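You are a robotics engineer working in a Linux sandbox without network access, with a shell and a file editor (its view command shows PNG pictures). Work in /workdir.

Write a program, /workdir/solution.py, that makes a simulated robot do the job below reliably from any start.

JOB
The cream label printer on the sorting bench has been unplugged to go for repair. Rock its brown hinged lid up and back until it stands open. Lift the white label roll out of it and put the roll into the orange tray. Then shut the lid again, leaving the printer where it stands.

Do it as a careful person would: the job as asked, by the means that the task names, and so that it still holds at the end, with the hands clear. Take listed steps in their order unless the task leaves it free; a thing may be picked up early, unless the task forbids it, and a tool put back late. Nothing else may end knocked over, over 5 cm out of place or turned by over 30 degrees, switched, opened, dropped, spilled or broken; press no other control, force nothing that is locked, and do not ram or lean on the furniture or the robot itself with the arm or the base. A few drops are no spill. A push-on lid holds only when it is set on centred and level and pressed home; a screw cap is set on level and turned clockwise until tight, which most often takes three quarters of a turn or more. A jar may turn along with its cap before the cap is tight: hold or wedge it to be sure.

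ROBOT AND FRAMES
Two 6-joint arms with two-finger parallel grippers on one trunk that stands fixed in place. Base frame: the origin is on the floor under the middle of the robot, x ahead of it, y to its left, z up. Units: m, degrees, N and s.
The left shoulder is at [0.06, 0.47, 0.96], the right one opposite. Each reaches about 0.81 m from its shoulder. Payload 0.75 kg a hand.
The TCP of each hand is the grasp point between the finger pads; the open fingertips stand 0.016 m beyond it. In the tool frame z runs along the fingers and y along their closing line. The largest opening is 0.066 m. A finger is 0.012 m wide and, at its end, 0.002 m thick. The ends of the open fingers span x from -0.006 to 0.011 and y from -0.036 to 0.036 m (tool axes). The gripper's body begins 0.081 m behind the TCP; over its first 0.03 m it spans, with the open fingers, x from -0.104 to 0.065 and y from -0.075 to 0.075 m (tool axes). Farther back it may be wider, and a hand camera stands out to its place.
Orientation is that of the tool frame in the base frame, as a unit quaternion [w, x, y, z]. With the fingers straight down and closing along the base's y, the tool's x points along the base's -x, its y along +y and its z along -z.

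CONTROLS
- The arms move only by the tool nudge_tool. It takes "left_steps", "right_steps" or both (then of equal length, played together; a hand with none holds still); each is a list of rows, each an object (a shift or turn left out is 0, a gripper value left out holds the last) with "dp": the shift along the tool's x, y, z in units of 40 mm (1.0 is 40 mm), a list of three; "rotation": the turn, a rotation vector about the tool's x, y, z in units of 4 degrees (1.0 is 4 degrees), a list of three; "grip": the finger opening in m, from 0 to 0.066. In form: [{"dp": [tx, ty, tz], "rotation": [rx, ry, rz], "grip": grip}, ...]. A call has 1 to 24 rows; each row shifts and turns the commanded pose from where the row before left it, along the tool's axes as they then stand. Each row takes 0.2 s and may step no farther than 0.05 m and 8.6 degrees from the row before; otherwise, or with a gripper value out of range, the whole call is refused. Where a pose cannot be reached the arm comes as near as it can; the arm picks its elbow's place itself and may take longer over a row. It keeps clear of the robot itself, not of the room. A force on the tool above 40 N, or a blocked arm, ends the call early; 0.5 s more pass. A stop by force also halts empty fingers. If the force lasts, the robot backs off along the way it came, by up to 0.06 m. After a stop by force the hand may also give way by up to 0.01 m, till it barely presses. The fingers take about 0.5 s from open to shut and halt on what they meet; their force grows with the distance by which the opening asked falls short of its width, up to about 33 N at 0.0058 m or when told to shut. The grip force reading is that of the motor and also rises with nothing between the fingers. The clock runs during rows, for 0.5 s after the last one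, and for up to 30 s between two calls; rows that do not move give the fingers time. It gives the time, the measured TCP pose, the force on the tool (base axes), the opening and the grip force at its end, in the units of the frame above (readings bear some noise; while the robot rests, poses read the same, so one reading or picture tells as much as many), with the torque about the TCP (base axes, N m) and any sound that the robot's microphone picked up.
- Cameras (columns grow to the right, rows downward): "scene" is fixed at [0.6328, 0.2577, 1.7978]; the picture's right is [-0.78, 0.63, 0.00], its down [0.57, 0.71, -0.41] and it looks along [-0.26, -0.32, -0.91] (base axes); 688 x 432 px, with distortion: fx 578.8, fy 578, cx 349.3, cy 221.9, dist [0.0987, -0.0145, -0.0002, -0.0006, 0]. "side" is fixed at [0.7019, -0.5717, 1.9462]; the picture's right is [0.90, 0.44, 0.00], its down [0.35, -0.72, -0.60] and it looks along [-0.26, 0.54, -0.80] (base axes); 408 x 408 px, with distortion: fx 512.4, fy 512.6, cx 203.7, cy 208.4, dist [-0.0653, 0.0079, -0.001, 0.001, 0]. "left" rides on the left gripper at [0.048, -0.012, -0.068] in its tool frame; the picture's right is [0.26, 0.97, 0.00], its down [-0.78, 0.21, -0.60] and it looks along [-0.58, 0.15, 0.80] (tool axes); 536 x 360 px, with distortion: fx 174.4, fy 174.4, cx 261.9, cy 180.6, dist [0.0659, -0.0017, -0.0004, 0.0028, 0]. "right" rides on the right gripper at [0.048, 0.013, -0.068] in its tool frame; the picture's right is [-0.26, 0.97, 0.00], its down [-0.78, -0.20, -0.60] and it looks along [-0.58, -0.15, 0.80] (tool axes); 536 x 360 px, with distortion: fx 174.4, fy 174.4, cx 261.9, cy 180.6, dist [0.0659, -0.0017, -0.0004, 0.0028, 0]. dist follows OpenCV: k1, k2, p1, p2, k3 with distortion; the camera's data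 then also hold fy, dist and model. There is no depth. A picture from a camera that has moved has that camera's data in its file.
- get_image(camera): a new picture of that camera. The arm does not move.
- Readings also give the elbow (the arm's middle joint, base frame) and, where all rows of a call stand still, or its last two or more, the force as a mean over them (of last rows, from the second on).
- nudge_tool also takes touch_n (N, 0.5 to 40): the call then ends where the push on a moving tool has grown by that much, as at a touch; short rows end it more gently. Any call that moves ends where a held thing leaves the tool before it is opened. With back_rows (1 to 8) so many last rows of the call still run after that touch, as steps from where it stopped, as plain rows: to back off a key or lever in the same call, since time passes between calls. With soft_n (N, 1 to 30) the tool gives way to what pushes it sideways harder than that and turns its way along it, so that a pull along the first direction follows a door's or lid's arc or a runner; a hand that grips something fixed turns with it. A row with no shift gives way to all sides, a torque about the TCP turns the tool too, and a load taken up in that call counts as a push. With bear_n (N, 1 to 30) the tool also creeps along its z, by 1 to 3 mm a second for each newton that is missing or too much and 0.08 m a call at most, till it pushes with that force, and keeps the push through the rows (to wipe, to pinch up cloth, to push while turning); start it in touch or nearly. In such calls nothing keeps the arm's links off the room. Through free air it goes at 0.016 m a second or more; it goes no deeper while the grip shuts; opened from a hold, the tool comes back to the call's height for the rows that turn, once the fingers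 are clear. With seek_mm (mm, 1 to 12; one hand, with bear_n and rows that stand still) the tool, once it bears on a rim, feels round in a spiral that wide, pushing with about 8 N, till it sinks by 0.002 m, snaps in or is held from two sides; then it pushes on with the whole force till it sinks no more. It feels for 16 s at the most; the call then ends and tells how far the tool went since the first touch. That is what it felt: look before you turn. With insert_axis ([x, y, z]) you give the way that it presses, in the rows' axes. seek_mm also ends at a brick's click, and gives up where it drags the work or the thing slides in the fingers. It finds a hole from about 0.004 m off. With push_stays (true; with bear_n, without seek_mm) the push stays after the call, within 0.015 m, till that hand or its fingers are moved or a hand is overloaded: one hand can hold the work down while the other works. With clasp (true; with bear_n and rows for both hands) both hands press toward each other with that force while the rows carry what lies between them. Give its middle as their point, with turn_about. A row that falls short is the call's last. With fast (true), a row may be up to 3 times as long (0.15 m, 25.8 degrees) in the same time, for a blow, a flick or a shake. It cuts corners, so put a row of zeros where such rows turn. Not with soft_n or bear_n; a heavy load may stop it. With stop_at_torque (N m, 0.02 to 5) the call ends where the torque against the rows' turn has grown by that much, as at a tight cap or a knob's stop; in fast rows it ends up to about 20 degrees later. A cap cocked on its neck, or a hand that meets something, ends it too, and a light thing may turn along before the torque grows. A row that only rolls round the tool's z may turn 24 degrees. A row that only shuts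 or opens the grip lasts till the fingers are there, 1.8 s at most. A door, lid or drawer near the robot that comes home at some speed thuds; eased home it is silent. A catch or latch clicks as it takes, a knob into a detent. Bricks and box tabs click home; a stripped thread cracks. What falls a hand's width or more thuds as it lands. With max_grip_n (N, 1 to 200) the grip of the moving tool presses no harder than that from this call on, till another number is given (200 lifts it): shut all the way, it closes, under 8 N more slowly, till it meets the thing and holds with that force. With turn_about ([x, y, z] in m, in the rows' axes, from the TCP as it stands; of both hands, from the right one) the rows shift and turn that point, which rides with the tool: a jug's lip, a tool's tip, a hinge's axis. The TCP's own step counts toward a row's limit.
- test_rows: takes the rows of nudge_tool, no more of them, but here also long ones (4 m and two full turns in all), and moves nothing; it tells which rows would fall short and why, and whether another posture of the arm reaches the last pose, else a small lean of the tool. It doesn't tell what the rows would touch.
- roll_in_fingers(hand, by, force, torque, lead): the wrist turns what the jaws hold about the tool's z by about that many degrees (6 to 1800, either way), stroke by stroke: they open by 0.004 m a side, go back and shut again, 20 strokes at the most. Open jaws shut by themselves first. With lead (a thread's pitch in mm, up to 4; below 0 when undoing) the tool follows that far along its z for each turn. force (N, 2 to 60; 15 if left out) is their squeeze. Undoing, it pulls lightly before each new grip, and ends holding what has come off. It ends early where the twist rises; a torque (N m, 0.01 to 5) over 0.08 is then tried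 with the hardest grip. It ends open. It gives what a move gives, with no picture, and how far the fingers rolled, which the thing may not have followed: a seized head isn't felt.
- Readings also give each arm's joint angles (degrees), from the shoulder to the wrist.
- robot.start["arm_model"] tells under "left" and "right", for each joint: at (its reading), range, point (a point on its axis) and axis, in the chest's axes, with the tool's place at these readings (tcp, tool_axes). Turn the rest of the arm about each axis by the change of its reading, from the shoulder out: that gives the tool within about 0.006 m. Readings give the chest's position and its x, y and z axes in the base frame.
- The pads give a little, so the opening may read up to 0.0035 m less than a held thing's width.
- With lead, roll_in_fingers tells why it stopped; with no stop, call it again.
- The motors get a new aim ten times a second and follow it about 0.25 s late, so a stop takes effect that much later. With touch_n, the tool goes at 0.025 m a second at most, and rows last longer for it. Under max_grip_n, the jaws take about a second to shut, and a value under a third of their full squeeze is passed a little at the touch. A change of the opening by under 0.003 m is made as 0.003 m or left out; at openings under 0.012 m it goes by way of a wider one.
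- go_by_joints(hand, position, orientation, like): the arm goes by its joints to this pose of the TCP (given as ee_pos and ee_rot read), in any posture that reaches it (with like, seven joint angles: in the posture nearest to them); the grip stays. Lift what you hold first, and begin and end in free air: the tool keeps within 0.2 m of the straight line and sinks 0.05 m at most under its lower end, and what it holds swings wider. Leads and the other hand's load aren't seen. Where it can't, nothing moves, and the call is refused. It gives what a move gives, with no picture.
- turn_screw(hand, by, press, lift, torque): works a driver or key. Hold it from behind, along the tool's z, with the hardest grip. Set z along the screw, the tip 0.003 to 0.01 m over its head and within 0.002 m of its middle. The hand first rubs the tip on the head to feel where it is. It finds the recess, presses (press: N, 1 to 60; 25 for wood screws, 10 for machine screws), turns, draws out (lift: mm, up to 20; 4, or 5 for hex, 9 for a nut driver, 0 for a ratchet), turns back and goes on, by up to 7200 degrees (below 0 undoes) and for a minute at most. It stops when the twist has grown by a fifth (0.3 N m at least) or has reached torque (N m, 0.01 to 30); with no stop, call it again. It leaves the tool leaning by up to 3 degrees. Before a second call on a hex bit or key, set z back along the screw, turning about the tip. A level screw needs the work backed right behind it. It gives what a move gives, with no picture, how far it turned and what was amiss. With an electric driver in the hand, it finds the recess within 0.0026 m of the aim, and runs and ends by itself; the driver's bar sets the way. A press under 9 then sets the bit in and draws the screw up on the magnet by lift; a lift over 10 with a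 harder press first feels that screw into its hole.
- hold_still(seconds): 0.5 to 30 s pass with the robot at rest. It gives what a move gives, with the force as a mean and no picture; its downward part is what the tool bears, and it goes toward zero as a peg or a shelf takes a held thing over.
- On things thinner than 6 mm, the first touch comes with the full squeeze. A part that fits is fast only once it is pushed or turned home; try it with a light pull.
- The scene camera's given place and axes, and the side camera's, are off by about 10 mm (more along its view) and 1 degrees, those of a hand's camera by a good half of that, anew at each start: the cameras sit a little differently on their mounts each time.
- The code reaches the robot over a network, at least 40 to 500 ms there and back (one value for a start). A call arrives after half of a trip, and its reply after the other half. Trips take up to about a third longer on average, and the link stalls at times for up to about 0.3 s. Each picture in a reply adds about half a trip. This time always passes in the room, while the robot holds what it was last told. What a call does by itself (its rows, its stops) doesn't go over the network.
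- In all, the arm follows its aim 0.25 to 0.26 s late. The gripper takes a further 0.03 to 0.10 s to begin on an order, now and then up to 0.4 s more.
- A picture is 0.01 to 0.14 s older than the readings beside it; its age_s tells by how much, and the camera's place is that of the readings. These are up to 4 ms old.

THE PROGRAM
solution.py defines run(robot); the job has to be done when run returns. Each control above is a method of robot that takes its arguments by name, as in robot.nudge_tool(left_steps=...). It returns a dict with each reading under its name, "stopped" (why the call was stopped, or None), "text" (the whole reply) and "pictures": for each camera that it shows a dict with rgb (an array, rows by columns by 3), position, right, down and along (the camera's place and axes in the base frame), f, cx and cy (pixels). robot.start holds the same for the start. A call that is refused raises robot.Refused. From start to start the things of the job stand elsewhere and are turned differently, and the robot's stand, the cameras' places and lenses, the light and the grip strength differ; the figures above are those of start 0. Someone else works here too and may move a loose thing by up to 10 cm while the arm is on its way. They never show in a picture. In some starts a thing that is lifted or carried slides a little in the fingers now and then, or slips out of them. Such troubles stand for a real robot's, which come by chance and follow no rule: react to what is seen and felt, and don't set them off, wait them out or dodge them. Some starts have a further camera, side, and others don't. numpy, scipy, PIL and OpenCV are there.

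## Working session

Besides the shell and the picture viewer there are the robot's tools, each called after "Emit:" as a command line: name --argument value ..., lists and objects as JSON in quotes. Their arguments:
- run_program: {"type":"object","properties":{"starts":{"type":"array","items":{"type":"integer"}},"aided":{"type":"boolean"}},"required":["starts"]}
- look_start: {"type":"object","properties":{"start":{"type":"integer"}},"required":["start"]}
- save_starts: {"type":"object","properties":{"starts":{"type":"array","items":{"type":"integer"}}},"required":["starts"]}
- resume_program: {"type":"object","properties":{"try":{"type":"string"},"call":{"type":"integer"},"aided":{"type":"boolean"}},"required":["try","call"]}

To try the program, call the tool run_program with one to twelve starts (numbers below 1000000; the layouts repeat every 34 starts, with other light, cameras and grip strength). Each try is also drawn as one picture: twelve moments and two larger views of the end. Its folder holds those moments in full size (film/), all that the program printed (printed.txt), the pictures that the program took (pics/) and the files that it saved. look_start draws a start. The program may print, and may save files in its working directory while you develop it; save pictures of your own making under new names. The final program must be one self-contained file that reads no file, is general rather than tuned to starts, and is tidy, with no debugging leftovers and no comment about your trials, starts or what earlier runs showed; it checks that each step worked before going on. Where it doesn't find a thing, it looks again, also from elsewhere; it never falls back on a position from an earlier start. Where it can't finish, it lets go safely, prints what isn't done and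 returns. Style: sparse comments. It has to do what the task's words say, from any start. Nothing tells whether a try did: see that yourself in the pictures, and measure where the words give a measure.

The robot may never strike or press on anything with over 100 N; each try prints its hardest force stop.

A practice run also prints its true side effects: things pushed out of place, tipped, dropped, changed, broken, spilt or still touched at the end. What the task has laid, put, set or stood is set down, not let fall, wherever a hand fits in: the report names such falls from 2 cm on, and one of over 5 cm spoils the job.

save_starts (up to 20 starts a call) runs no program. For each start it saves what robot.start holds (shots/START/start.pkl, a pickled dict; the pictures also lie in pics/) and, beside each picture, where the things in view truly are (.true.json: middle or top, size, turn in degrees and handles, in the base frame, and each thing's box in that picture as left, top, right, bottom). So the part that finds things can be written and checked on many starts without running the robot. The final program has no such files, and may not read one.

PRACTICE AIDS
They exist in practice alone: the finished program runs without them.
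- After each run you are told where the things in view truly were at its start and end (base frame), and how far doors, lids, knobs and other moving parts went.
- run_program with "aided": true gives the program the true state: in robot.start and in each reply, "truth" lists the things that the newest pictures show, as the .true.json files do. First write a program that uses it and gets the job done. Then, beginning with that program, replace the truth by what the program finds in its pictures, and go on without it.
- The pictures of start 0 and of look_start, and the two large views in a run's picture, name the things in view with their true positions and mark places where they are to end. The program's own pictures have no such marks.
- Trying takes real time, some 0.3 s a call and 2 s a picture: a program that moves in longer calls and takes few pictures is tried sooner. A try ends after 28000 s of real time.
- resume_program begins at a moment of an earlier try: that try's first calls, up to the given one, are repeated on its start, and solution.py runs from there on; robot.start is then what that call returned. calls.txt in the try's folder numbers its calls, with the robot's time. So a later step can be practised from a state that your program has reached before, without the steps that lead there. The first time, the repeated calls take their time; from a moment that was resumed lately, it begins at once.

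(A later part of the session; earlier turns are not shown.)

```bash
cd /workdir && ls -la . src dev runs && cat src/a_geometry.py
```

```text
.:
total 44
drwxr-xr-x  8 agent agent 4096 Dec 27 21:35 .
drwxr-xr-x 22 root  root  4096 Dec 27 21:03 ..
drwxr-xr-x  2 agent agent 4096 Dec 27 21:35 dev
drwxr-xr-x  2 agent agent 4096 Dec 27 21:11 pics
drwxr-xr-x  8 agent agent 4096 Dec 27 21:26 runs
drwxr-xr-x 36 agent agent 4096 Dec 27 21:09 shots
-rw-r--r--  1 agent agent 6005 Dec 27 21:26 solution.py
drwxr-xr-x  2 agent agent 4096 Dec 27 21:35 src
drwxr-xr-x  3 agent agent 4096 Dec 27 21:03 start0
-rw-r--r--  1 agent agent  581 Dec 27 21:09 tab.py

dev:
total 92
drwxr-xr-x 2 agent agent 4096 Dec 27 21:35 .
drwxr-xr-x 8 agent agent 4096 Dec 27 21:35 ..
-rw-r--r-- 1 agent agent 2901 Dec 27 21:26 base.py
-rw-r--r-- 1 agent agent 1909 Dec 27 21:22 cal1.py
-rw-r--r-- 1 agent agent 1890 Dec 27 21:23 cal2.py
-rw-r--r-- 1 agent agent 2770 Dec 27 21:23 cal3.py
-rw-r--r-- 1 agent agent 4893 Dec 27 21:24 cal4.py
-rw-r--r-- 1 agent agent 1246 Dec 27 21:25 cal5.py
-rw-r--r-- 1 agent agent 1351 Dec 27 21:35 chk_kin.py
-rw-r--r-- 1 agent agent 1115 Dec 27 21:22 draw.py
-rw-r--r-- 1 agent agent  719 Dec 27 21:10 e1.py
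-rw-r--r-- 1 agent agent  893 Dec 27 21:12 e2.py
-rw-r--r-- 1 agent agent 1098 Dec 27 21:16 e3.py
-rw-r--r-- 1 agent agent  818 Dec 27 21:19 e4.py
-rw-r--r-- 1 agent agent 1232 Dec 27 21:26 e5.py
-rw-r--r-- 1 agent agent 4514 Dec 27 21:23 fing.pkl
-rw-r--r-- 1 agent agent 1872 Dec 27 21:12 kin.py
-rw-r--r-- 1 agent agent  871 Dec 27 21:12 mont.py
-rw-r--r-- 1 agent agent 2440 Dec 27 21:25 prin.pkl
-rw-r--r-- 1 agent agent 7112 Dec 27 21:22 vis.py

runs:
total 32
drwxr-xr-x 8 agent agent 4096 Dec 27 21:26 .
drwxr-xr-x 8 agent agent 4096 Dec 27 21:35 ..
drwxr-xr-x 4 agent agent 4096 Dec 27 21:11 003_start0
drwxr-xr-x 4 agent agent 4096 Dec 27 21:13 004_start0
drwxr-xr-x 4 agent agent 4096 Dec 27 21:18 005_start0
drwxr-xr-x 4 agent agent 4096 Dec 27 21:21 006_start0
drwxr-xr-x 4 agent agent 4096 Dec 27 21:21 006_start6
drwxr-xr-x 4 agent agent 4096 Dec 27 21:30 007_start0

src:
total 40
drwxr-xr-x 2 agent agent  4096 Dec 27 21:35 .
drwxr-xr-x 8 agent agent  4096 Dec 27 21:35 ..
-rw-r--r-- 1 agent agent  5471 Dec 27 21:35 a_geometry.py
-rw-r--r-- 1 agent agent  9925 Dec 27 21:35 b_vision.py
-rw-r--r-- 1 agent agent 11148 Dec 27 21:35 c_arm.py
"""Opens the label printer, moves its roll into the orange tray and shuts the lid again.

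Poses come from fitting the outlines of simple solid models to the pictures. One Gaussian estimate holds the
things' poses together with the errors of the arms' joints and of the cameras, so each picture also calibrates.
Hand poses are those of the middle of the fingertips, in the base frame; angles are in radians.
"""
from itertools import product

import cv2
import numpy as np
from scipy.ndimage import map_coordinates
from scipy.spatial import ConvexHull
from scipy.spatial.transform import Rotation

MM = 0.001
DEG = np.pi / 180
X, Y, Z = np.eye(3)
HANDS = ('left', 'right')


class Unfinished(Exception):
    pass


# ---------------------------------------------------------------- geometry

def unit(v):
    return v / (np.linalg.norm(v, axis=-1, keepdims=True) + 1e-12)


def turn(vector):
    return cv2.Rodrigues(np.asarray(vector, float))[0]


def turn_between(a, b):
    """Rotation vector, in a's axes, that takes orientation a to b."""
    return Rotation.from_matrix(a.T @ b).as_rotvec()


def heading(azimuth, dip):
    return np.array([np.cos(azimuth) * np.cos(dip), np.sin(azimuth) * np.cos(dip), -np.sin(dip)])


def aim(along, camera_side):
    """Tool orientation with the fingers along one direction and the hand's camera towards another."""
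    x = unit(camera_side - (camera_side @ along) * along)
    return np.stack([x, np.cross(along, x), along], 1)


def between(a, b, share):
    return a[0] + share * (b[0] - a[0]), a[1] @ turn(share * turn_between(a[1], b[1]))


def place(points, pose):
    """Points of a thing that stands upright at pose (x, y, z, yaw), in the base frame."""
    return points @ turn(pose[3] * Z).T + pose[:3]


def relative(points, pose):
    return (points - pose[:3]) @ turn(pose[3] * Z)


def grid(*axes):
    return np.array(np.meshgrid(*axes, indexing='ij')).reshape(len(axes), -1).T


def span(limit, step):
    return np.arange(-round(limit / step), round(limit / step) + 1) * step


def box(x, y, z, rounding=0.0):
    """Corner points of a box with rounded edges; limits in mm, result in m."""
    low, high = np.array([x, y, z], float).T
    r = np.minimum(rounding, (high - low) / 2 - 0.05)
    cap = unit(grid([0., 1.], [0., 1.], [0., 1.])[1:]) if r.max() > 0 else np.zeros((1, 3))
    return np.vstack([(low + high) / 2 + s * ((high - low) / 2 - r + r * cap) for s in grid(*[[-1, 1]] * 3)]) * MM


def cylinder(centre, axis, radius, length):
    a = np.linspace(0, 2 * np.pi, 32, endpoint=False)
    rings = [np.stack([np.full(32, s * length / 2), radius * np.cos(a), radius * np.sin(a)], 1) for s in (-1, 1)]
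    return (np.roll(np.vstack(rings), axis, 1) + centre) * MM


def box_distance(points, x, y, z):
    """Signed distance of points from a box whose limits are in mm."""
    low, high = np.array([x, y, z], float).T * MM
    out = np.maximum(low - points, points - high)
    return np.linalg.norm(np.maximum(out, 0), axis=-1) + np.minimum(out.max(-1), 0)


# ---------------------------------------------------------------- shapes

# Printer frame: middle of the body's top, x towards the hinge. Tray frame: middle of its underside.
BENCH = 0.86
PRINTER_HEIGHT = 91 * MM
HINGE = np.array([72, 0, 3]) * MM
LID_OPEN = 95 * DEG
ROLL_RADIUS = 30 * MM
ROLL_IN_WELL = np.array([20, 0, -1]) * MM
TRAY_FLOOR = 3 * MM
TIP = np.array([4.2, 0, 16]) * MM

BODY = {
    'body': box([-75, 75], [-75, 75], [-85, 0], 3),
    'button': box([-69, -53], [-58.5, -31.5], [0, 7.2], 1.5),
    'display': box([-75.5, -75], [-68, -16], [-29, -13.4]),
    'plate': box([-150, -75], [-45, 45], [-83.6, -80.6]),
    'slot': box([-78.5, -75], [-40, 40], [-76.5, -71.8]),
    'dial': cylinder([-82.7, 33, -50], 0, 12.3, 15.4),
}
LID = {
    'lid': box([-29.5, 69.5], [-64.5, 64.5], [0.7, 41.6], np.array([8.5, 8.5, 2.5])),
    'tab': box([-47, -29.5], [-24.6, 24.6], [29.6, 35.1]),
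}
ROLL = cylinder([0, 0, 0], 1, 30, 60)
TRAY = np.vstack([box([-85, 85], [-65, 65], [29, 30], np.array([13, 13, 0])),
                  box([-81, 81], [-61, 61], [0, 1], np.array([11, 11, 0]))])
FINGER = np.array([[9.1, 0, 16], [9.1, 1.5, 16], [-0.7, 0, 16], [-0.7, 1.5, 16],
                   [-15.3, 3.9, -25], [-15.3, 19, -25], [17.5, 0, -25], [17.5, 19, -25]]) * MM
FINGER_ROOT = np.array([[25, 4, -38], [25, 25, -38], [24, 6, -55], [24, 32, -55], [-26, 6, -55], [-26, 32, -55]]) * MM
COLOURS = {
    'body': (80, 2, 10), 'button': (45, -30, 25), 'display': (62, -5, 12), 'plate': (35, -2, -5), 'slot': (22, -2, -3),
    'dial': (27, 0, -2), 'lid': (25, 13, 22), 'tab': (45, -2, -5), 'roll': (85, 3, 6), 'tray': (58, 35, 48),
    'bench': (68, 8, 22),
}


def on_lid(points, angle):
    return (points - HINGE) @ turn(angle * Y).T + HINGE


def fingers(width, shape):
    return [(shape + width / 2 * Y) * [1, side, 1] for side in (1, -1)]


def hand_spheres(width):
    """Spheres (x, y, z from the fingertips, radius) that cover the gripper."""
    edges = [FINGER[:4] + t * (FINGER[[6, 7, 4, 5]] - FINGER[:4]) for t in np.linspace(0, 1, 6)]
    points = np.vstack(fingers(width, np.vstack(edges + [FINGER_ROOT, FINGER_ROOT[2:] - 20 * MM * Z])))
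    body = np.vstack([grid([-14, 14], span(60, 20), [-96], [17]), grid([-55, -82], [0], [-105], [27]),
                      grid([54], [-14, 14], [-76], [14]), grid([0], [0], [-125, -150, -175, -200], [38])]) * MM
    return np.vstack([np.c_[points, np.zeros(len(points))], body]) - np.r_[TIP, 0]
```

```bash
cd /workdir && cat src/b_vision.py
```

```text
# ---------------------------------------------------------------- vision

class Picture:
    def __init__(self, data):
        self.position = np.array(data['position'], float)
        self.axes = Rotation.from_matrix(np.array([data['right'], data['down'], data['along']], float).T).as_matrix()
        self.focal = np.array([data['f'], data.get('fy', data['f'])], float)
        self.centre = np.array([data['cx'], data['cy']], float)
        self.dist = np.array(data.get('dist', np.zeros(5)), float)
        rgb = cv2.GaussianBlur(np.asarray(data['rgb'], np.float32)[..., :3] / 255, (0, 0), 0.7)
        self.lab = cv2.cvtColor(rgb, cv2.COLOR_RGB2Lab)
        self.size = np.array(rgb.shape[1::-1])

    def project(self, p):
        """Pixels of points given in the camera's frame."""
        z = np.maximum(p[..., 2], MM)
        x, y = np.clip(p[..., 0] / z, -9, 9), np.clip(p[..., 1] / z, -9, 9)
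        k1, k2, p1, p2, k3 = self.dist
        r = np.minimum(x * x + y * y, 1.5 * np.sum((self.size / 2 / self.focal) ** 2))
        g = 1 + r * (k1 + r * (k2 + r * k3))
        u = x * g + 2 * p1 * x * y + p2 * (r + 2 * x * x)
        v = y * g + p1 * (r + 2 * y * y) + 2 * p2 * x * y
        return np.stack([u, v], -1) * self.focal + self.centre

    def shows(self, uv, margin=2):
        return np.all((uv >= margin) & (uv <= self.size - 1 - margin), -1)

    def colours(self, uv):
        at = [uv[..., 1], uv[..., 0]]
        return np.stack([map_coordinates(self.lab[..., c], at, order=1, mode='nearest') for c in range(3)], -1)

    def pixels(self, uv):
        uv = np.clip(np.rint(uv).astype(int), 0, self.size - 1)
        return uv[..., 1], uv[..., 0]

    def free_of(self, blockers):
        mask = np.ones(self.lab.shape[:2], np.uint8)
        for solid in blockers:
            cv2.fillPoly(mask, [cv2.convexHull(np.int32(self.project(solid[solid[:, 2] > MM])))], 0)
        return mask


def hidden(points, solid, grow=-0.3 * MM):
    """Which points a convex solid hides from a camera at the origin."""
    planes = ConvexHull(solid).equations
    rate = points @ planes[:, :3].T
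    t = (grow - planes[:, 3]) / np.where(np.abs(rate) < 1e-12, 1e-12, rate)
    return np.where(rate < 0, t, 0).max(1) < np.minimum(np.where(rate >= 0, t, 1).min(1), 0.997)


def surface_samples(solids, count):
    """Points on the faces that a camera at the origin sees, with their colours and weights."""
    rng = np.random.default_rng(0)
    points, colours, weights = [], [], []
    for name, v in solids.items():
        hull = ConvexHull(v)
        faces = v[hull.simplices[hull.equations[:, 3] > 0]]
        area = np.abs(np.linalg.det(faces)) / np.linalg.norm(faces.mean(1), axis=1) ** 3
        if area.sum() <= 0:
            continue
        p = np.einsum('nk,nkd->nd', rng.dirichlet([1, 1, 1], 4 * count), rng.choice(faces, 4 * count, p=area / area.sum()))
        for other, w in solids.items():
            if other != name:
                p = p[~hidden(p, w)]
        seen = area.sum() * len(p)
        p = p[:count]
        points += list(p)
        colours += [COLOURS[name]] * len(p)
        weights += [seen ** 0.4 / max(len(p), 1)] * len(p)
    return np.array(points), np.array(colours, np.float32), np.array(weights, np.float32)


def likeness(pic, points, colours, weights, free):
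    """Correlation of the expected colours with the picture's, for each set of points in the camera's frame."""
    uv = pic.project(points)
    at = pic.pixels(uv)
    w = weights * (pic.shows(uv) & (points[..., 2] > 0.01)) * free[at]
    total = w.sum(-1, keepdims=True) + 1e-9
    a, b = (c * np.float32([1, 1.6, 1.3]) for c in (pic.lab[at], colours))
    a, b = (c - (w[..., None] * c).sum(-2, keepdims=True) / total[..., None] for c in (a, b))
    ab, aa, bb = ((w * (p * q).sum(-1)).sum(-1) / total[..., 0] for p, q in ((a, b), (a, a), (b, b)))
    return ab / np.sqrt((aa + 0.1 * bb + 10) * (bb + 10)) * np.minimum(1, 2.5 * total[..., 0] / weights.sum())


def outline_samples(pic, solids, blockers=(), spacing=3.0):
    """Visible points on the solids' outlines, by solid, as (corner, next corner, share of the way)."""
    found = {}
    for name, v in solids.items():
        ring = cv2.convexHull(np.float32(v[:, :2] / np.maximum(v[:, 2:], MM)), returnPoints=False)[:, 0]
        uv = pic.project(v[ring])
        run = np.r_[0, np.cumsum(np.minimum(np.linalg.norm(np.roll(uv, -1, 0) - uv, axis=1), 400))]
        at = np.arange(spacing / 2, run[-1], spacing)
        k = np.searchsorted(run, at) - 1
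        i, j, t = ring[k], np.roll(ring, -1)[k], ((at - run[k]) / (run[k + 1] - run[k]))[:, None]
        p = v[i] * (1 - t) + v[j] * t
        ok = pic.shows(pic.project(p), 4) & (np.minimum(v[i, 2], v[j, 2]) > 5 * MM)
        for other, w in solids.items():
            if other != name:
                ok &= ~hidden(p, w)
        for w in blockers:
            ok &= ~hidden(p, w, 1.5 * MM)
        if ok.sum() >= 3:
            found[name] = (i[ok], j[ok], t[ok])
    return found


def outline_points(solids, samples, shift=0.0):
    return np.vstack([solids[n][i] * (1 - t - shift) + solids[n][j] * (t + shift) for n, (i, j, t) in samples.items()])


def outline_normals(pic, solids, samples):
    uv = pic.project(outline_points(solids, samples))
    along = unit(pic.project(outline_points(solids, samples, 0.01)) - uv)
    return uv, along, np.stack([along[:, 1], -along[:, 0]], 1)


def find_edges(pic, solids, samples, reach):
    """Seeks each sample's edge along its outward normal; gives the edge's pixel, the normal and a weight."""
    uv, along, normal = outline_normals(pic, solids, samples)
    s = np.arange(-reach - 3, reach + 3.1, 0.5)
    line = uv[:, None] + s[:, None] * normal[:, None]
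    c = sum(pic.colours(line + k * along[:, None]) for k in (-1, 0, 1)) / 3
    step = np.linalg.norm((c[:, 8:-4] - c[:, 4:-8]) * [1, 1.5, 1.5], axis=-1)
    s, alike = s[6:-6], []
    for inner in np.split(c[:, 1:-11], np.cumsum([len(i) for i, _, _ in samples.values()])[:-1]):
        own = np.median(inner[:, :len(s) // 2].reshape(-1, 3), 0)
        alike.append(0.03 + np.exp(-0.5 * np.sum(((inner - own) / [20, 7, 8]) ** 2, -1)))
    alike = np.vstack(alike)
    peak = np.pad((step[:, 1:-1] >= step[:, :-2]) & (step[:, 1:-1] > step[:, 2:]), ((0, 0), (1, 1)))
    score = peak * np.minimum(step, 25) * alike * np.exp(-0.5 * (s / (0.7 * reach)) ** 2)
    row, k = np.arange(len(uv)), np.clip(score.argmax(1), 1, len(s) - 2)
    before, top, after = step[row, k - 1], step[row, k], step[row, k + 1]
    offset = s[k] + 0.25 * np.clip((before - after) / np.minimum(before - 2 * top + after, -1e-6), -1, 1)
    weight = peak[row, k] * np.clip((top - 2) / 10, 0, 1) * np.minimum(alike[row, k], 1)
    return uv + offset[:, None] * normal, normal, weight


def fit_outlines(pic, model, x, mean, cov, reaches, sampler):
    """Adjusts x, from a Gaussian prior, till the outlines of the solids model(x) lie on the picture's edges.

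    Gives x, its covariance and, by solid, how many outline samples found an edge and how many there were.
    """
    sigma, prior = np.sqrt(np.diag(cov)), np.linalg.inv(cov)
    information, support = prior, {}
    for reach in reaches:
        solids = model(x)
        samples = sampler(solids)
        if not samples:
            return x, cov, {}
        edge, normal, weight = find_edges(pic, solids, samples, reach)

        def miss(y):
            return np.sum((pic.project(outline_points(model(y), samples)) - edge) * normal, 1)

        r = miss(x)
        jacobian = np.stack([(miss(x + d) - r) / d.sum() for d in np.diag(1e-3 * sigma)], 1)
        dx = np.zeros(len(x))
        for scale in np.linspace(reach / 2, max(0.6, reach / 6), 5):
            w = 0.3 * weight / (1 + ((r + jacobian @ dx) / scale) ** 2) ** 2
            information = jacobian.T @ (w[:, None] * jacobian) + prior
            dx = -np.linalg.solve(information, jacobian.T @ (w * r) + prior @ (x - mean))
        x = x + dx
        good = (np.abs(r + jacobian @ dx) < 1.2) & (weight > 0.15)
        parts = np.split(good, np.cumsum([len(i) for i, _, _ in samples.values()])[:-1])
        support = {name: (int(part.sum()), len(part)) for name, part in zip(samples, parts)}
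    return x, np.linalg.inv(information), support


def supported(support, names, count, share):
    good, total = np.sum([support.get(name, (0, 0)) for name in names], 0)
    return good >= count and good >= share * total


class Belief:
    """One Gaussian over named groups of unknowns."""

    def __init__(self):
        self.slots, self.mean, self.cov = {}, np.zeros(0), np.zeros((0, 0))

    def __getitem__(self, name):
        return self.mean[self.slots[name]]

    def __contains__(self, name):
        return name in self.slots

    def set(self, name, mean, sigma):
        if name not in self.slots:
            self.slots[name] = len(self.mean) + np.arange(len(sigma))
            self.mean, self.cov = np.pad(self.mean, (0, len(sigma))), np.pad(self.cov, (0, len(sigma)))
        k = self.slots[name]
        self.mean[k], self.cov[k], self.cov[:, k] = mean, 0, 0
        self.loosen(name, sigma)

    def loosen(self, name, sigma):
        self.cov[self.slots[name], self.slots[name]] += np.square(sigma)

    def index(self, names):
        return np.concatenate([self.slots[name] for name in names])

    def marginal(self, names):
        k = self.index(names)
        return self.mean[k], self.cov[np.ix_(k, k)]

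    def unpack(self, names, x):
        return dict(zip(names, np.split(x, np.cumsum([len(self.slots[name]) for name in names])[:-1])))

    def update(self, names, mean, cov):
        old_mean, old_cov = self.marginal(names)
        gain = np.linalg.solve(old_cov, self.cov[self.index(names)]).T
        self.mean = self.mean + gain @ (mean - old_mean)
        self.cov = self.cov + gain @ (cov - old_cov) @ gain.T
        self.cov = (self.cov + self.cov.T) / 2
```

```bash
cd /workdir && cat src/c_arm.py
```

```text
# ---------------------------------------------------------------- arms

class Arm:
    """One arm. Its angles are: azimuth, upper arm from upright, elbow bend, forearm twist, wrist pitch, wrist roll."""

    FRICTION = np.array([0.2, 1.05, 0.35, 0.2, 0.3, 0.3]) * DEG
    PLAY = np.array([0.3, 0.4, 0.5, 1.2, 0.8, 1.2]) * DEG

    def __init__(self, robot, hand, belief):
        self.robot, self.hand, self.belief = robot, hand, belief
        start = robot.start
        model = start['arm_model'][hand]
        self.joints = [i for i, axis in enumerate(model['axis']) if np.linalg.norm(axis) > 0.5]
        _, shoulder, elbow, _, wrist, _ = np.array(model['point'])[self.joints]
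        self.shoulder = start['chest position'] + shoulder @ start['chest axes']
        self.upper, self.fore, self.palm = np.linalg.norm(np.diff([shoulder, elbow, wrist, model['tcp']], axis=0), axis=1)
        self.side = np.sign(self.shoulder[1])
        crank = np.arccos(unit(elbow - shoulder)[2]) - model['at'][self.joints[1]] * DEG
        self.signs = np.array([-self.side, 1, 1, -self.side, 1, -self.side])
        self.offsets = np.array([0, -crank, crank, 0, 0, 0])
        self.limits = np.sort((np.array(model['range'])[self.joints].T * DEG - self.offsets) * self.signs, 0)
        self.sag = np.array([0, 1.3, 0.35, 0, 0.2, 0]) * DEG
        self.drag = np.zeros(6)
        self.read(start)
        self.command = self.forward(self.angles - self.sag)
        self.seen_at = self.angles
        tcp, axes = self.tcp(self.forward(self.angles))
        pic = Picture(start['pictures'][hand])
        self.stated_mount = self.mount = (axes.T @ (pic.position - tcp), axes.T @ pic.axes)
        self.calibrated = self.calibrate_camera(pic)
        belief.set(hand, 0, np.array([1, 0.7, 0.9, 2.5, 1.2, 2.5]) * DEG)

    @staticmethod
    def tcp(pose):
        return pose[0] - pose[1] @ TIP, pose[1]

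    def links(self, q):
        swing = turn(q[0] * Z)
        elbow = self.shoulder + self.upper * swing @ turn(q[1] * Y)[:, 2]
        forearm = swing @ turn((q[1] + q[2]) * Y)
        return elbow, elbow + self.fore * forearm[:, 2], forearm @ turn(q[3] * Z) @ turn(q[4] * Y) @ turn(q[5] * Z)

    def forward(self, q):
        _, wrist, axes = self.links(q)
        return wrist + axes @ (TIP + self.palm * Z), axes

    def slack(self, pose):
        """How much farther the arm could stretch."""
        return self.upper + self.fore - np.linalg.norm(pose[0] - pose[1] @ (TIP + self.palm * Z) - self.shoulder)

    def postures(self, pose):
        w = pose[0] - pose[1] @ (TIP + self.palm * Z) - self.shoulder
        d = min(np.linalg.norm(w), self.upper + self.fore - 1e-6)
        azimuth, lean = np.arctan2(w[1], w[0]), np.arctan2(np.hypot(w[0], w[1]), w[2])
        upper = lean - np.arccos((self.upper ** 2 + d * d - self.fore ** 2) / (2 * self.upper * d))
        fore = lean + np.arccos((self.fore ** 2 + d * d - self.upper ** 2) / (2 * self.fore * d))
        m = (turn(azimuth * Z) @ turn(fore * Y)).T @ pose[1]
        return [np.array([azimuth, upper, fore - upper, np.arctan2(k * m[1, 2], k * m[0, 2]),
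                          k * np.arccos(np.clip(m[2, 2], -1, 1)), np.arctan2(k * m[2, 1], -k * m[2, 0])]) for k in (1, -1)]

    def inverse(self, pose, near):
        options = [q + 2 * np.pi * np.round((near - q) / (2 * np.pi)) for q in self.postures(pose)]
        return min(options, key=lambda q: np.abs(q - near).sum())

    def leeway(self, q):
        return min((q - self.limits[0]).min(), (self.limits[1] - q).min())

    def trace(self, poses, q):
        """The angles along a list of poses, beginning near q."""
        path = []
        for pose in poses:
            q = self.inverse(pose, q)
            path.append(q)
        return path

    def best_posture(self, poses):
        """The first pose's angles for the wrist posture that stays farthest from the joints' ends along the poses."""
        def merit(q):
            return min(min(map(self.leeway, self.trace(poses, q))), 30 * DEG) - 0.05 * np.abs(q - self.angles).sum()
        return max(self.postures(poses[0]), key=merit)

    def within_reach(self, tip, along, camera_side, slack=8 * MM):
        """The pose asked for, with the fingers turned away from the shoulder as far as reaching it takes."""
        outward = unit(tip - self.shoulder)
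        for share in np.linspace(0, 1, 41):
            pose = tip, aim(unit(along + share * (outward - along)), camera_side)
            if self.slack(pose) >= slack:
                return pose
        raise Unfinished('the printer is out of reach')

    def spheres(self, q, width):
        elbow, wrist, axes = self.links(q)
        hand = hand_spheres(width)
        points = np.vstack([hand[:, :3] @ axes.T + self.forward(q)[0], np.linspace(elbow, wrist, 7)])
        return points, np.r_[hand[:, 3], np.full(7, 35 * MM)]

    @property
    def posture(self):
        return self.angles + self.belief[self.hand]

    @property
    def pose(self):
        return self.forward(self.posture)

    def read(self, reply):
        w, x, y, z = reply[self.hand + '_ee_rot']
        axes = Rotation.from_quat([x, y, z, w]).as_matrix()
        rough = (np.array(reply[self.hand + '_joint angles'])[self.joints] * DEG - self.offsets) * self.signs
        self.angles = self.inverse((reply[self.hand + '_ee_pos'] + axes @ TIP, axes), rough)
        self.width = reply[self.hand + '_grip_width']
        self.reply = reply

    def read_picture(self, pic):
        axes = pic.axes @ self.stated_mount[1].T
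        self.angles = self.inverse((pic.position + axes @ (TIP - self.stated_mount[0]), axes), self.angles)
        moved = np.abs(self.angles - self.seen_at).sum()
        self.belief.loosen(self.hand, self.PLAY * min(1.0, 0.25 + moved))
        self.seen_at = self.angles

    def camera(self, error):
        tcp, axes = self.tcp(self.forward(self.angles + error))
        return tcp + axes @ self.mount[0], axes @ self.mount[1]

    def in_camera(self, points):
        return (points - self.mount[0]) @ self.mount[1]

    def calibrate_camera(self, pic):
        """Finds where the hand's camera really sits, from the outlines of the open fingers."""
        origin, axes = self.stated_mount

        def model(x):
            return {k: (v - origin - axes @ x[3:]) @ axes @ turn(x[:3]) for k, v in enumerate(fingers(self.width, FINGER))}

        def sampler(solids):
            samples = outline_samples(pic, solids)
            return {k: tuple(a[(s[0] < 4) | (s[1] < 4)] for a in s) for k, s in samples.items()}

        solids = model(np.zeros(6))
        samples = sampler(solids)
        normal = outline_normals(pic, solids, samples)[2][::3]
        shifts = grid(span(14, 1), span(14, 1), span(20, 2)) * MM
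        uv = pic.project(outline_points(solids, samples)[::3] - shifts[:, None])
        light = np.clip(pic.lab[..., 0], 10, 50)
        contrast = (light[pic.pixels(uv + 3 * normal)] - light[pic.pixels(uv - 3 * normal)]).mean(1)
        cov = np.diag(np.square([0.4 * DEG] * 3 + [4 * MM, 4 * MM, 7 * MM]))
        x, _, support = fit_outlines(pic, model, np.r_[0, 0, 0, shifts[contrast.argmax()]], np.zeros(6), cov,
                                     (6, 4, 3, 2), sampler)
        found = all(supported(support, [k], 30, 0.5) for k in (0, 1))
        if found:
            self.mount = origin + axes @ x[3:], axes @ turn(x[:3])
        return found

    def send(self, targets, grip=None, **options):
        """Plays commanded poses as rows; tells whether all of them ran."""
        rows = []
        for target in targets:
            a, b = self.tcp(self.command), self.tcp(target)
            rotation = turn_between(a[1], b[1])
            count = int(max(np.linalg.norm(b[0] - a[0]) / 0.045, np.linalg.norm(rotation) / (8 * DEG))) + 1
            for k in range(count):
                shift = between(a, b, k / count)[1].T @ (b[0] - a[0]) / count
                rows.append({'dp': (shift / 0.04).tolist(), 'rotation': (rotation / count / (4 * DEG)).tolist()})
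            self.command = target
        if grip is not None:
            rows = [dict(row, grip=float(g)) for row, g in zip(rows, np.broadcast_to(grip, len(rows)))]
        for k in range(0, len(rows), 24):
            self.read(self.robot.nudge_tool(**{self.hand + '_steps': rows[k:k + 24]}, **options))
            if self.reply['stopped'] or 'out of reach' in self.reply['text']:
                self.command = self.forward(self.angles - self.sag + self.FRICTION * self.drag)
                return False
        return True

    def move(self, *poses, step=12 * MM, loaded=False, **options):
        """Goes in straight lines through the poses, allowing for the joints' sag and friction."""
        path, here = [], self.pose
        for pose in poses:
            length = np.linalg.norm(pose[0] - here[0]) + 0.15 * np.linalg.norm(turn_between(here[1], pose[1]))
            count = int(length / step) + 1
            path += [between(here, pose, (k + 1) / count) for k in range(count)]
            here = pose
        start = last = self.angles
        targets = []
        for q in self.trace(path, self.posture) - self.belief[self.hand]:
            self.drag = np.clip(self.drag + (q - last) / (0.15 * DEG), -1, 1)
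            targets.append(self.forward(q - self.sag + self.FRICTION * self.drag))
            last = q
        done = self.send(targets, **options)
        if done and not loaded and abs(last[4]) > 12 * DEG:
            self.sag += np.clip(0.4 * (self.angles - last), -0.4 * DEG, 0.4 * DEG) * (np.abs(last - start) > 0.1 * DEG)
        return done

    def settle(self, pose, tolerance, tries=5):
        """Moves till the fingertips are within a tolerance, one value or one for each tool axis, of the pose."""
        for _ in range(tries):
            if self.near(pose, tolerance) or not self.move(pose):
                break
        return self.near(pose, tolerance)

    def near(self, pose, tolerance):
        tip, axes = self.pose
        return np.all(np.abs((tip - pose[0]) @ axes) < tolerance) and np.linalg.norm(turn_between(axes, pose[1])) < 3 * DEG

    def set_grip(self, width, **options):
        return self.send([self.command] * 3, grip=width, **options)

    def swing(self, q):
        """Goes by the joints to a posture; tells whether it got there."""
        q = q - self.belief[self.hand]
        drag = np.clip((q - self.angles) / DEG, -1, 1)
        target = np.clip(q - self.sag + self.FRICTION * drag, self.limits[0] + DEG, self.limits[1] - DEG)
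        tcp, axes = self.tcp(self.forward(target))
        like = np.zeros(7)
        like[self.joints] = (target * self.signs + self.offsets) / DEG
        try:
            self.read(self.robot.go_by_joints(hand=self.hand, position=tcp.tolist(), like=like.tolist(),
                                              orientation=np.roll(Rotation.from_matrix(axes).as_quat(), 1).tolist()))
        except self.robot.Refused:
            return False
        self.drag = drag
        self.command = self.forward(self.angles - self.sag if self.reply['stopped'] else target)
        return not self.reply['stopped']
```

```bash
cd /workdir && cat dev/base.py dev/mont.py dev/draw.py dev/chk_kin.py; cat solution.py | tail -40; cat shots/0/pics/000_scene.true.json
```

```text
import numpy as np, cv2, pickle, time
from scipy.spatial.transform import Rotation as Rot
np.set_printoptions(precision=4, suppress=True, linewidth=200)
def say(*a): print(*a,file=open('say.txt','a'))
def q2R(q): return Rot.from_quat([q[1],q[2],q[3],q[0]]).as_matrix()
def R2q(R):
    q=Rot.from_matrix(R).as_quat(); return [float(q[3]),float(q[0]),float(q[1]),float(q[2])]
def rv(v): return Rot.from_rotvec(v).as_matrix()
def logR(R): return Rot.from_matrix(R).as_rotvec()
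DOWN=np.diag([-1.,1.,-1.])
def orient(yaw,tilt,roll=0):
    return rv([0,0,np.radians(yaw)])@rv([0,-np.radians(tilt),0])@DOWN@rv([0,0,np.radians(roll)])
class Bot:
    def __init__(s,robot):
        s.r=robot; s.last=robot.start; s.n=0; s.log=[]
        s.cmd={h:s.pose(h) for h in('left','right')}
        s.kin={h:Kin(robot.start,h) for h in('left','right')} if 'arm_model' in robot.start else None
    def pose(s,h): return np.array(s.last[h+'_ee_pos']),q2R(s.last[h+'_ee_rot'])
    def rows(s,h,path,grip=None,step=0.04,ang=7.):
        p,R=s.cmd[h]; rows=[]
        for P,Q in path:
            P=np.array(P,float)
            w=logR(R.T@Q); n=max(1,int(np.ceil(max(np.linalg.norm(P-p)/step,np.degrees(np.linalg.norm(w))/ang))))
            d=(P-p)/n
            for i in range(n):
                row={'dp':(R.T@d/0.04).tolist(),'rotation':(np.degrees(w)/n/4).tolist()}
                if grip is not None: row['grip']=grip
                rows.append(row); R=R@rv(w/n); p=p+d
        return rows,(p,R)
    def move(s,h,path,grip=None,step=0.04,ang=7.,**kw):
        rows,end=s.rows(h,path,grip,step,ang)
        for i in range(0,len(rows),24):
            s.last=s.r.nudge_tool(**{h+'_steps':rows[i:i+24]},**kw)
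            if s.last['stopped']: print('STOP',s.last['stopped']); break
        s.cmd[h]=end
        p,R=s.pose(h)
        say(h,'t',s.last['clock'],'err',((p-end[0])*1000).round(1),'rot',np.degrees(logR(R@end[1].T)).round(1),'F',s.last[h+'_wrist_force'],'w',s.last[h+'_grip_width'],[l for l in s.last['text'].split('\n') if 'reach' in l or 'sound' in l or 'heard' in l],s.tr())
        return s.last
    def pic(s,c,name=None):
        r=s.r.get_image(camera=c)
        s.log.append((name,c,r,s.last)); pickle.dump(s.log,open('log.pkl','wb'))
        return r['pictures'][c]
    def go(s,h,p,R,flip=0):
        sol,m=s.kin[h].ik(p,R); q=np.degrees(sol[flip]); like=[q[0],q[1],0.,q[2],q[3],q[4],q[5]]
        s.last=s.r.go_by_joints(hand=h,position=list(map(float,p)),orientation=R2q(R),like=list(map(float,like)))
        s.cmd[h]=(np.array(p,float),R); pp,RR=s.pose(h)
        say(h,'go t',s.last['clock'],'err',((pp-p)*1000).round(1),np.degrees(logR(RR@R.T)).round(1),q.round(0),s.last[h+'_joint angles'],s.last['stopped'])
    def tr(s):
        return [(t['name'][-7:],t.get('now',t['centre']),t.get('tilt')) for t in s.last.get('truth',[]) if t['name'] in('printer lid','label printer','label roll')]
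import sys,pickle,cv2,numpy as np,glob
def mont(d,sel=None,cols=3,sc=1.0,crop=None,out='pics/a.jpg',flip=True):
    L=pickle.load(open(d+'/log.pkl','rb')); ims=[]
    for i,e in enumerate(L):
        n,c,r=e[:3]
        if sel is not None and i not in sel: continue
        im=r['pictures'][c]['rgb'][...,::-1].copy()
        if c in('left','right'):
            if crop: im=im[crop[1]:crop[3],crop[0]:crop[2]]
            if flip: im=im[::-1,::-1]
            W,H=im.shape[1],im.shape[0]
        else:
            W,H=(crop[2]-crop[0],crop[3]-crop[1]) if crop else (536,360)
        im=cv2.resize(im,(int(W*sc),int(H*sc)),interpolation=cv2.INTER_CUBIC); cv2.putText(im,f'{i} {n} {c}',(5,20),0,0.6,(0,255,0),2); ims.append(im)
    while len(ims)%cols: ims.append(ims[0]*0)
    cv2.imwrite(out,np.vstack([np.hstack(ims[j:j+cols]) for j in range(0,len(ims),cols)]),[1,92])
def overlay(pic,solids,blockers=(),sc=3,box=None,edges=None,flip=False):
    im=cv2.resize(np.ascontiguousarray(pic.data['rgb'][...,::-1]),None,fx=sc,fy=sc,interpolation=cv2.INTER_CUBIC)
    sm=outline_samples(pic,solids,blockers,2.0)
    if sm:
        uv=sample_pixels(pic,solids,sm)
        for u in (uv+0.5)*sc-0.5: cv2.circle(im,(int(u[0]*16),int(u[1]*16)),12,(255,0,255),-1,cv2.LINE_AA,4)
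        if box is None:
            c=(uv.min(0)+uv.max(0))/2; r=(uv.max(0)-uv.min(0)).max()/2+8; box=[c[0]-r,c[1]-r,c[0]+r,c[1]+r]
    if box is None: box=[0,0,*pic.size]
    b=(np.array(box)*sc).astype(int)
    im=cv2.warpAffine(im,np.float32([[1,0,-b[0]],[0,1,-b[1]]]),(b[2]-b[0],b[3]-b[1]))
    return im[::-1,::-1].copy() if flip else im
def sheet(ims,cols,size,out='pics/a.jpg',names=None):
    ims=[cv2.resize(i,size,interpolation=cv2.INTER_AREA) for i in ims]
    if names:
        for i,n in zip(ims,names): cv2.putText(i,str(n),(4,16),0,0.5,(0,255,0),1,cv2.LINE_AA)
    while len(ims)%cols: ims.append(ims[0]*0)
    cv2.imwrite(out,np.vstack([np.hstack(ims[j:j+cols]) for j in range(0,len(ims),cols)]),[1,92])
import pickle,types
exec(''.join(open(f'src/{f}').read() for f in('a_geometry.py','b_vision.py','c_arm.py')))
np.set_printoptions(precision=1,suppress=True,linewidth=200)
s=pickle.load(open('shots/0/start.pkl','rb')); rob=types.SimpleNamespace(start=s); B=Belief()
A={h:Arm(rob,h,B) for h in HANDS}
for h in HANDS: print(A[h].calibrated,(A[h].mount[0]-A[h].stated_mount[0])@A[h].stated_mount[1]*1e3,A[h].angles/DEG,A[h].limits/DEG)
a=A['right']
for P in([.545,-.18,.951,0],[.545,-.08,.951,0],[.545,-.02,.951,0],[.595,-.13,.951,0],[.595,-.03,.951,0]):
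    P=np.array(P); print(P*1000)
    for side in(Y,-Y):
        ps=[a.within_reach(place(on_lid(np.array([-35,0,26])*MM,f*DEG),P),heading(5*DEG,np.interp(f,[0,30,95],[15,10,25])*DEG),side) for f in range(0,96,19)]
        q=a.trace(ps,a.best_posture(ps)); print(' open',np.array(q)[[0,3,5]].round(3)[:,2:].ravel()/DEG,np.arctan2(ps[-1][1][1,2],ps[-1][1][0,2])//DEG,-np.arcsin(ps[-1][1][2,2])//DEG)
    ps=[a.within_reach(place(on_lid(np.array([-10,-48,np.interp(f,[0,50,95],[45,50,70])])*MM,f*DEG),P),heading(np.interp(f,[0,95],[65,80])*DEG,np.interp(f,[0,95],[40,5])*DEG),-turn(f*DEG*Y)@Z) for f in range(95,-1,-19)]
    q=a.trace(ps,a.best_posture(ps)); print(' shut',np.array(q)[[0,1,3,5]][:,2:].ravel()/DEG,[(int(np.arctan2(p[1][1,2],p[1][0,2])/DEG),int(-np.arcsin(p[1][2,2])/DEG)) for p in ps])
        R=np.eye(3); t=np.zeros(3); P=[];X=[]
        for ax,pt,d in zip(s.axis,s.point,np.array(q)-s.at):
            P.append(R@pt+t); X.append(R@ax)
            r=rv(ax*d); t=t+R@(pt-r@pt); R=R@r
        if full: return R@s.tcp+t,R@s.R,np.array(P),np.array(X)
        return R@s.tcp+t,R@s.R
    def ik(s,p,R):
        w=np.array(p)-s.c*R[:,2]-s.S; D=np.linalg.norm(w)
        if D>s.a+s.b: return None,s.a+s.b-D
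        az=np.arctan2(w[1],w[0]); el=np.arctan2(np.hypot(w[0],w[1]),w[2])
        up=el-np.arccos((s.a**2+D*D-s.b**2)/(2*s.a*D)); fo=el+np.arccos((s.b**2+D*D-s.a**2)/(2*s.b*D))
        F=rv([0,0,az])@rv([0,fo,0]); M=F.T@R
        out=[]
        for k in(1,-1):
            q5=k*np.arccos(np.clip(M[2,2],-1,1)); q4=np.arctan2(k*M[1,2],k*M[0,2]); q6=np.arctan2(k*M[2,1],-k*M[2,0])
            out.append(np.array([-s.sg*az,up-s.off,fo-up+s.off,-s.sg*q4,q5,-s.sg*q6]))
        return out,s.a+s.b-D
def run(robot):
    b=Bot(robot); h='right'; K=b.kin[h]; out=[]
    def rec(tag):
        p,R=b.pose(h); sol=K.ik(p,R)[0]; qm=np.radians(b.last[h+'_joint angles'])[K.keep]
        qp=min(sol,key=lambda s:np.abs(s-qm).sum()); qc=min(K.ik(*b.cmd[h])[0],key=lambda s:np.abs(s-qm).sum())
        out.append((tag,b.last['clock'],np.degrees(qc),np.degrees(qp),np.degrees(qm),b.last[h+'_wrist_force'],b.last[h+'_torque']))
    b.go(h,[0.55,-0.08,1.12],orient(0,55)); rec('go')
    q=K.ik(*b.cmd[h])[0][0]
    for k in range(3):
        b.last=robot.hold_still(seconds=2); rec('hold')
    for d in [0.3]*8+[-0.3]*14+[0.3]*8:
        q=q+np.radians(d)*np.array([0.6,1,1,1,1,1])
        b.move(h,[K.fk(q)]); rec('step')
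    for k in range(4):
        b.last=robot.hold_still(seconds=3); rec('hold')
    rng=np.random.default_rng(0)
    for k in range(40):
        p=np.array([rng.uniform(0.4,0.62),rng.uniform(-0.25,0.0),rng.uniform(1.08,1.16)]); R=orient(rng.uniform(0,35),rng.uniform(25,65))
        sol,m=K.ik(p,R)
        if m<0.01 or abs(sol[0][4])<0.4 or abs(sol[0][4])>2: continue
        b.move(h,[(p,R)],step=0.02,ang=4); rec('far')
        b.last=robot.hold_still(seconds=1.5); rec('hold')
    pickle.dump(out,open('out.pkl','wb'))
{"time_s": 0.0, "things": [{"name": "printer lid", "centre": [0.562, -0.08, 0.981], "handles": [[0.505, -0.08, 0.983]], "moves": "turns", "axis": [0.0, 1.0, 0.0], "pivot": [0.617, -0.08, 0.954], "now": -0.0, "shut_open": [0.0, 95.0], "box": [191, 207, 294, 312]}, {"name": "lost property tray", "centre": [0.529, 0.181, 0.875], "size": [0.17, 0.13, 0.03], "yaw": 169.0, "tilt": 0, "foot_top_z": [0.86, 0.89], "box": [301, 330, 436, 444]}, {"name": "print button", "centre": [0.484, -0.125, 0.954], "handles": [[0.484, -0.125, 0.958]], "moves": "slides", "axis": [0.0, 0.0, -1.0], "now": -0.0, "shut_open": [0.0, 0.004], "box": [263, 203, 280, 221]}, {"name": "printer switch", "centre": [0.483, -0.035, 0.954], "handles": [[0.484, -0.035, 0.958]], "moves": "turns", "axis": [0.0, 1.0, 0.0], "pivot": [0.484, -0.035, 0.951], "now": -0.0, "shut_open": [0.0, 18.0], "box": [297, 245, 313, 261]}, {"name": "label dial", "centre": [0.462, -0.047, 0.901], "handles": [[0.46, -0.047, 0.901]], "moves": "turns", "axis": [1.0, 0.0, 0.0], "pivot": [0.47, -0.047, 0.901], "now": 0.0, "shut_open": [0.0, 180.0], "box": [309, 243, 321, 257]}, {"name": "label printer", "centre": [0.508, -0.08, 0.905], "size": [0.15, 0.225, 0.091], "yaw": -90.0, "tilt": 0, "foot_top_z": [0.86, 0.951], "box":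 [190, 197, 349, 334]}]}
```

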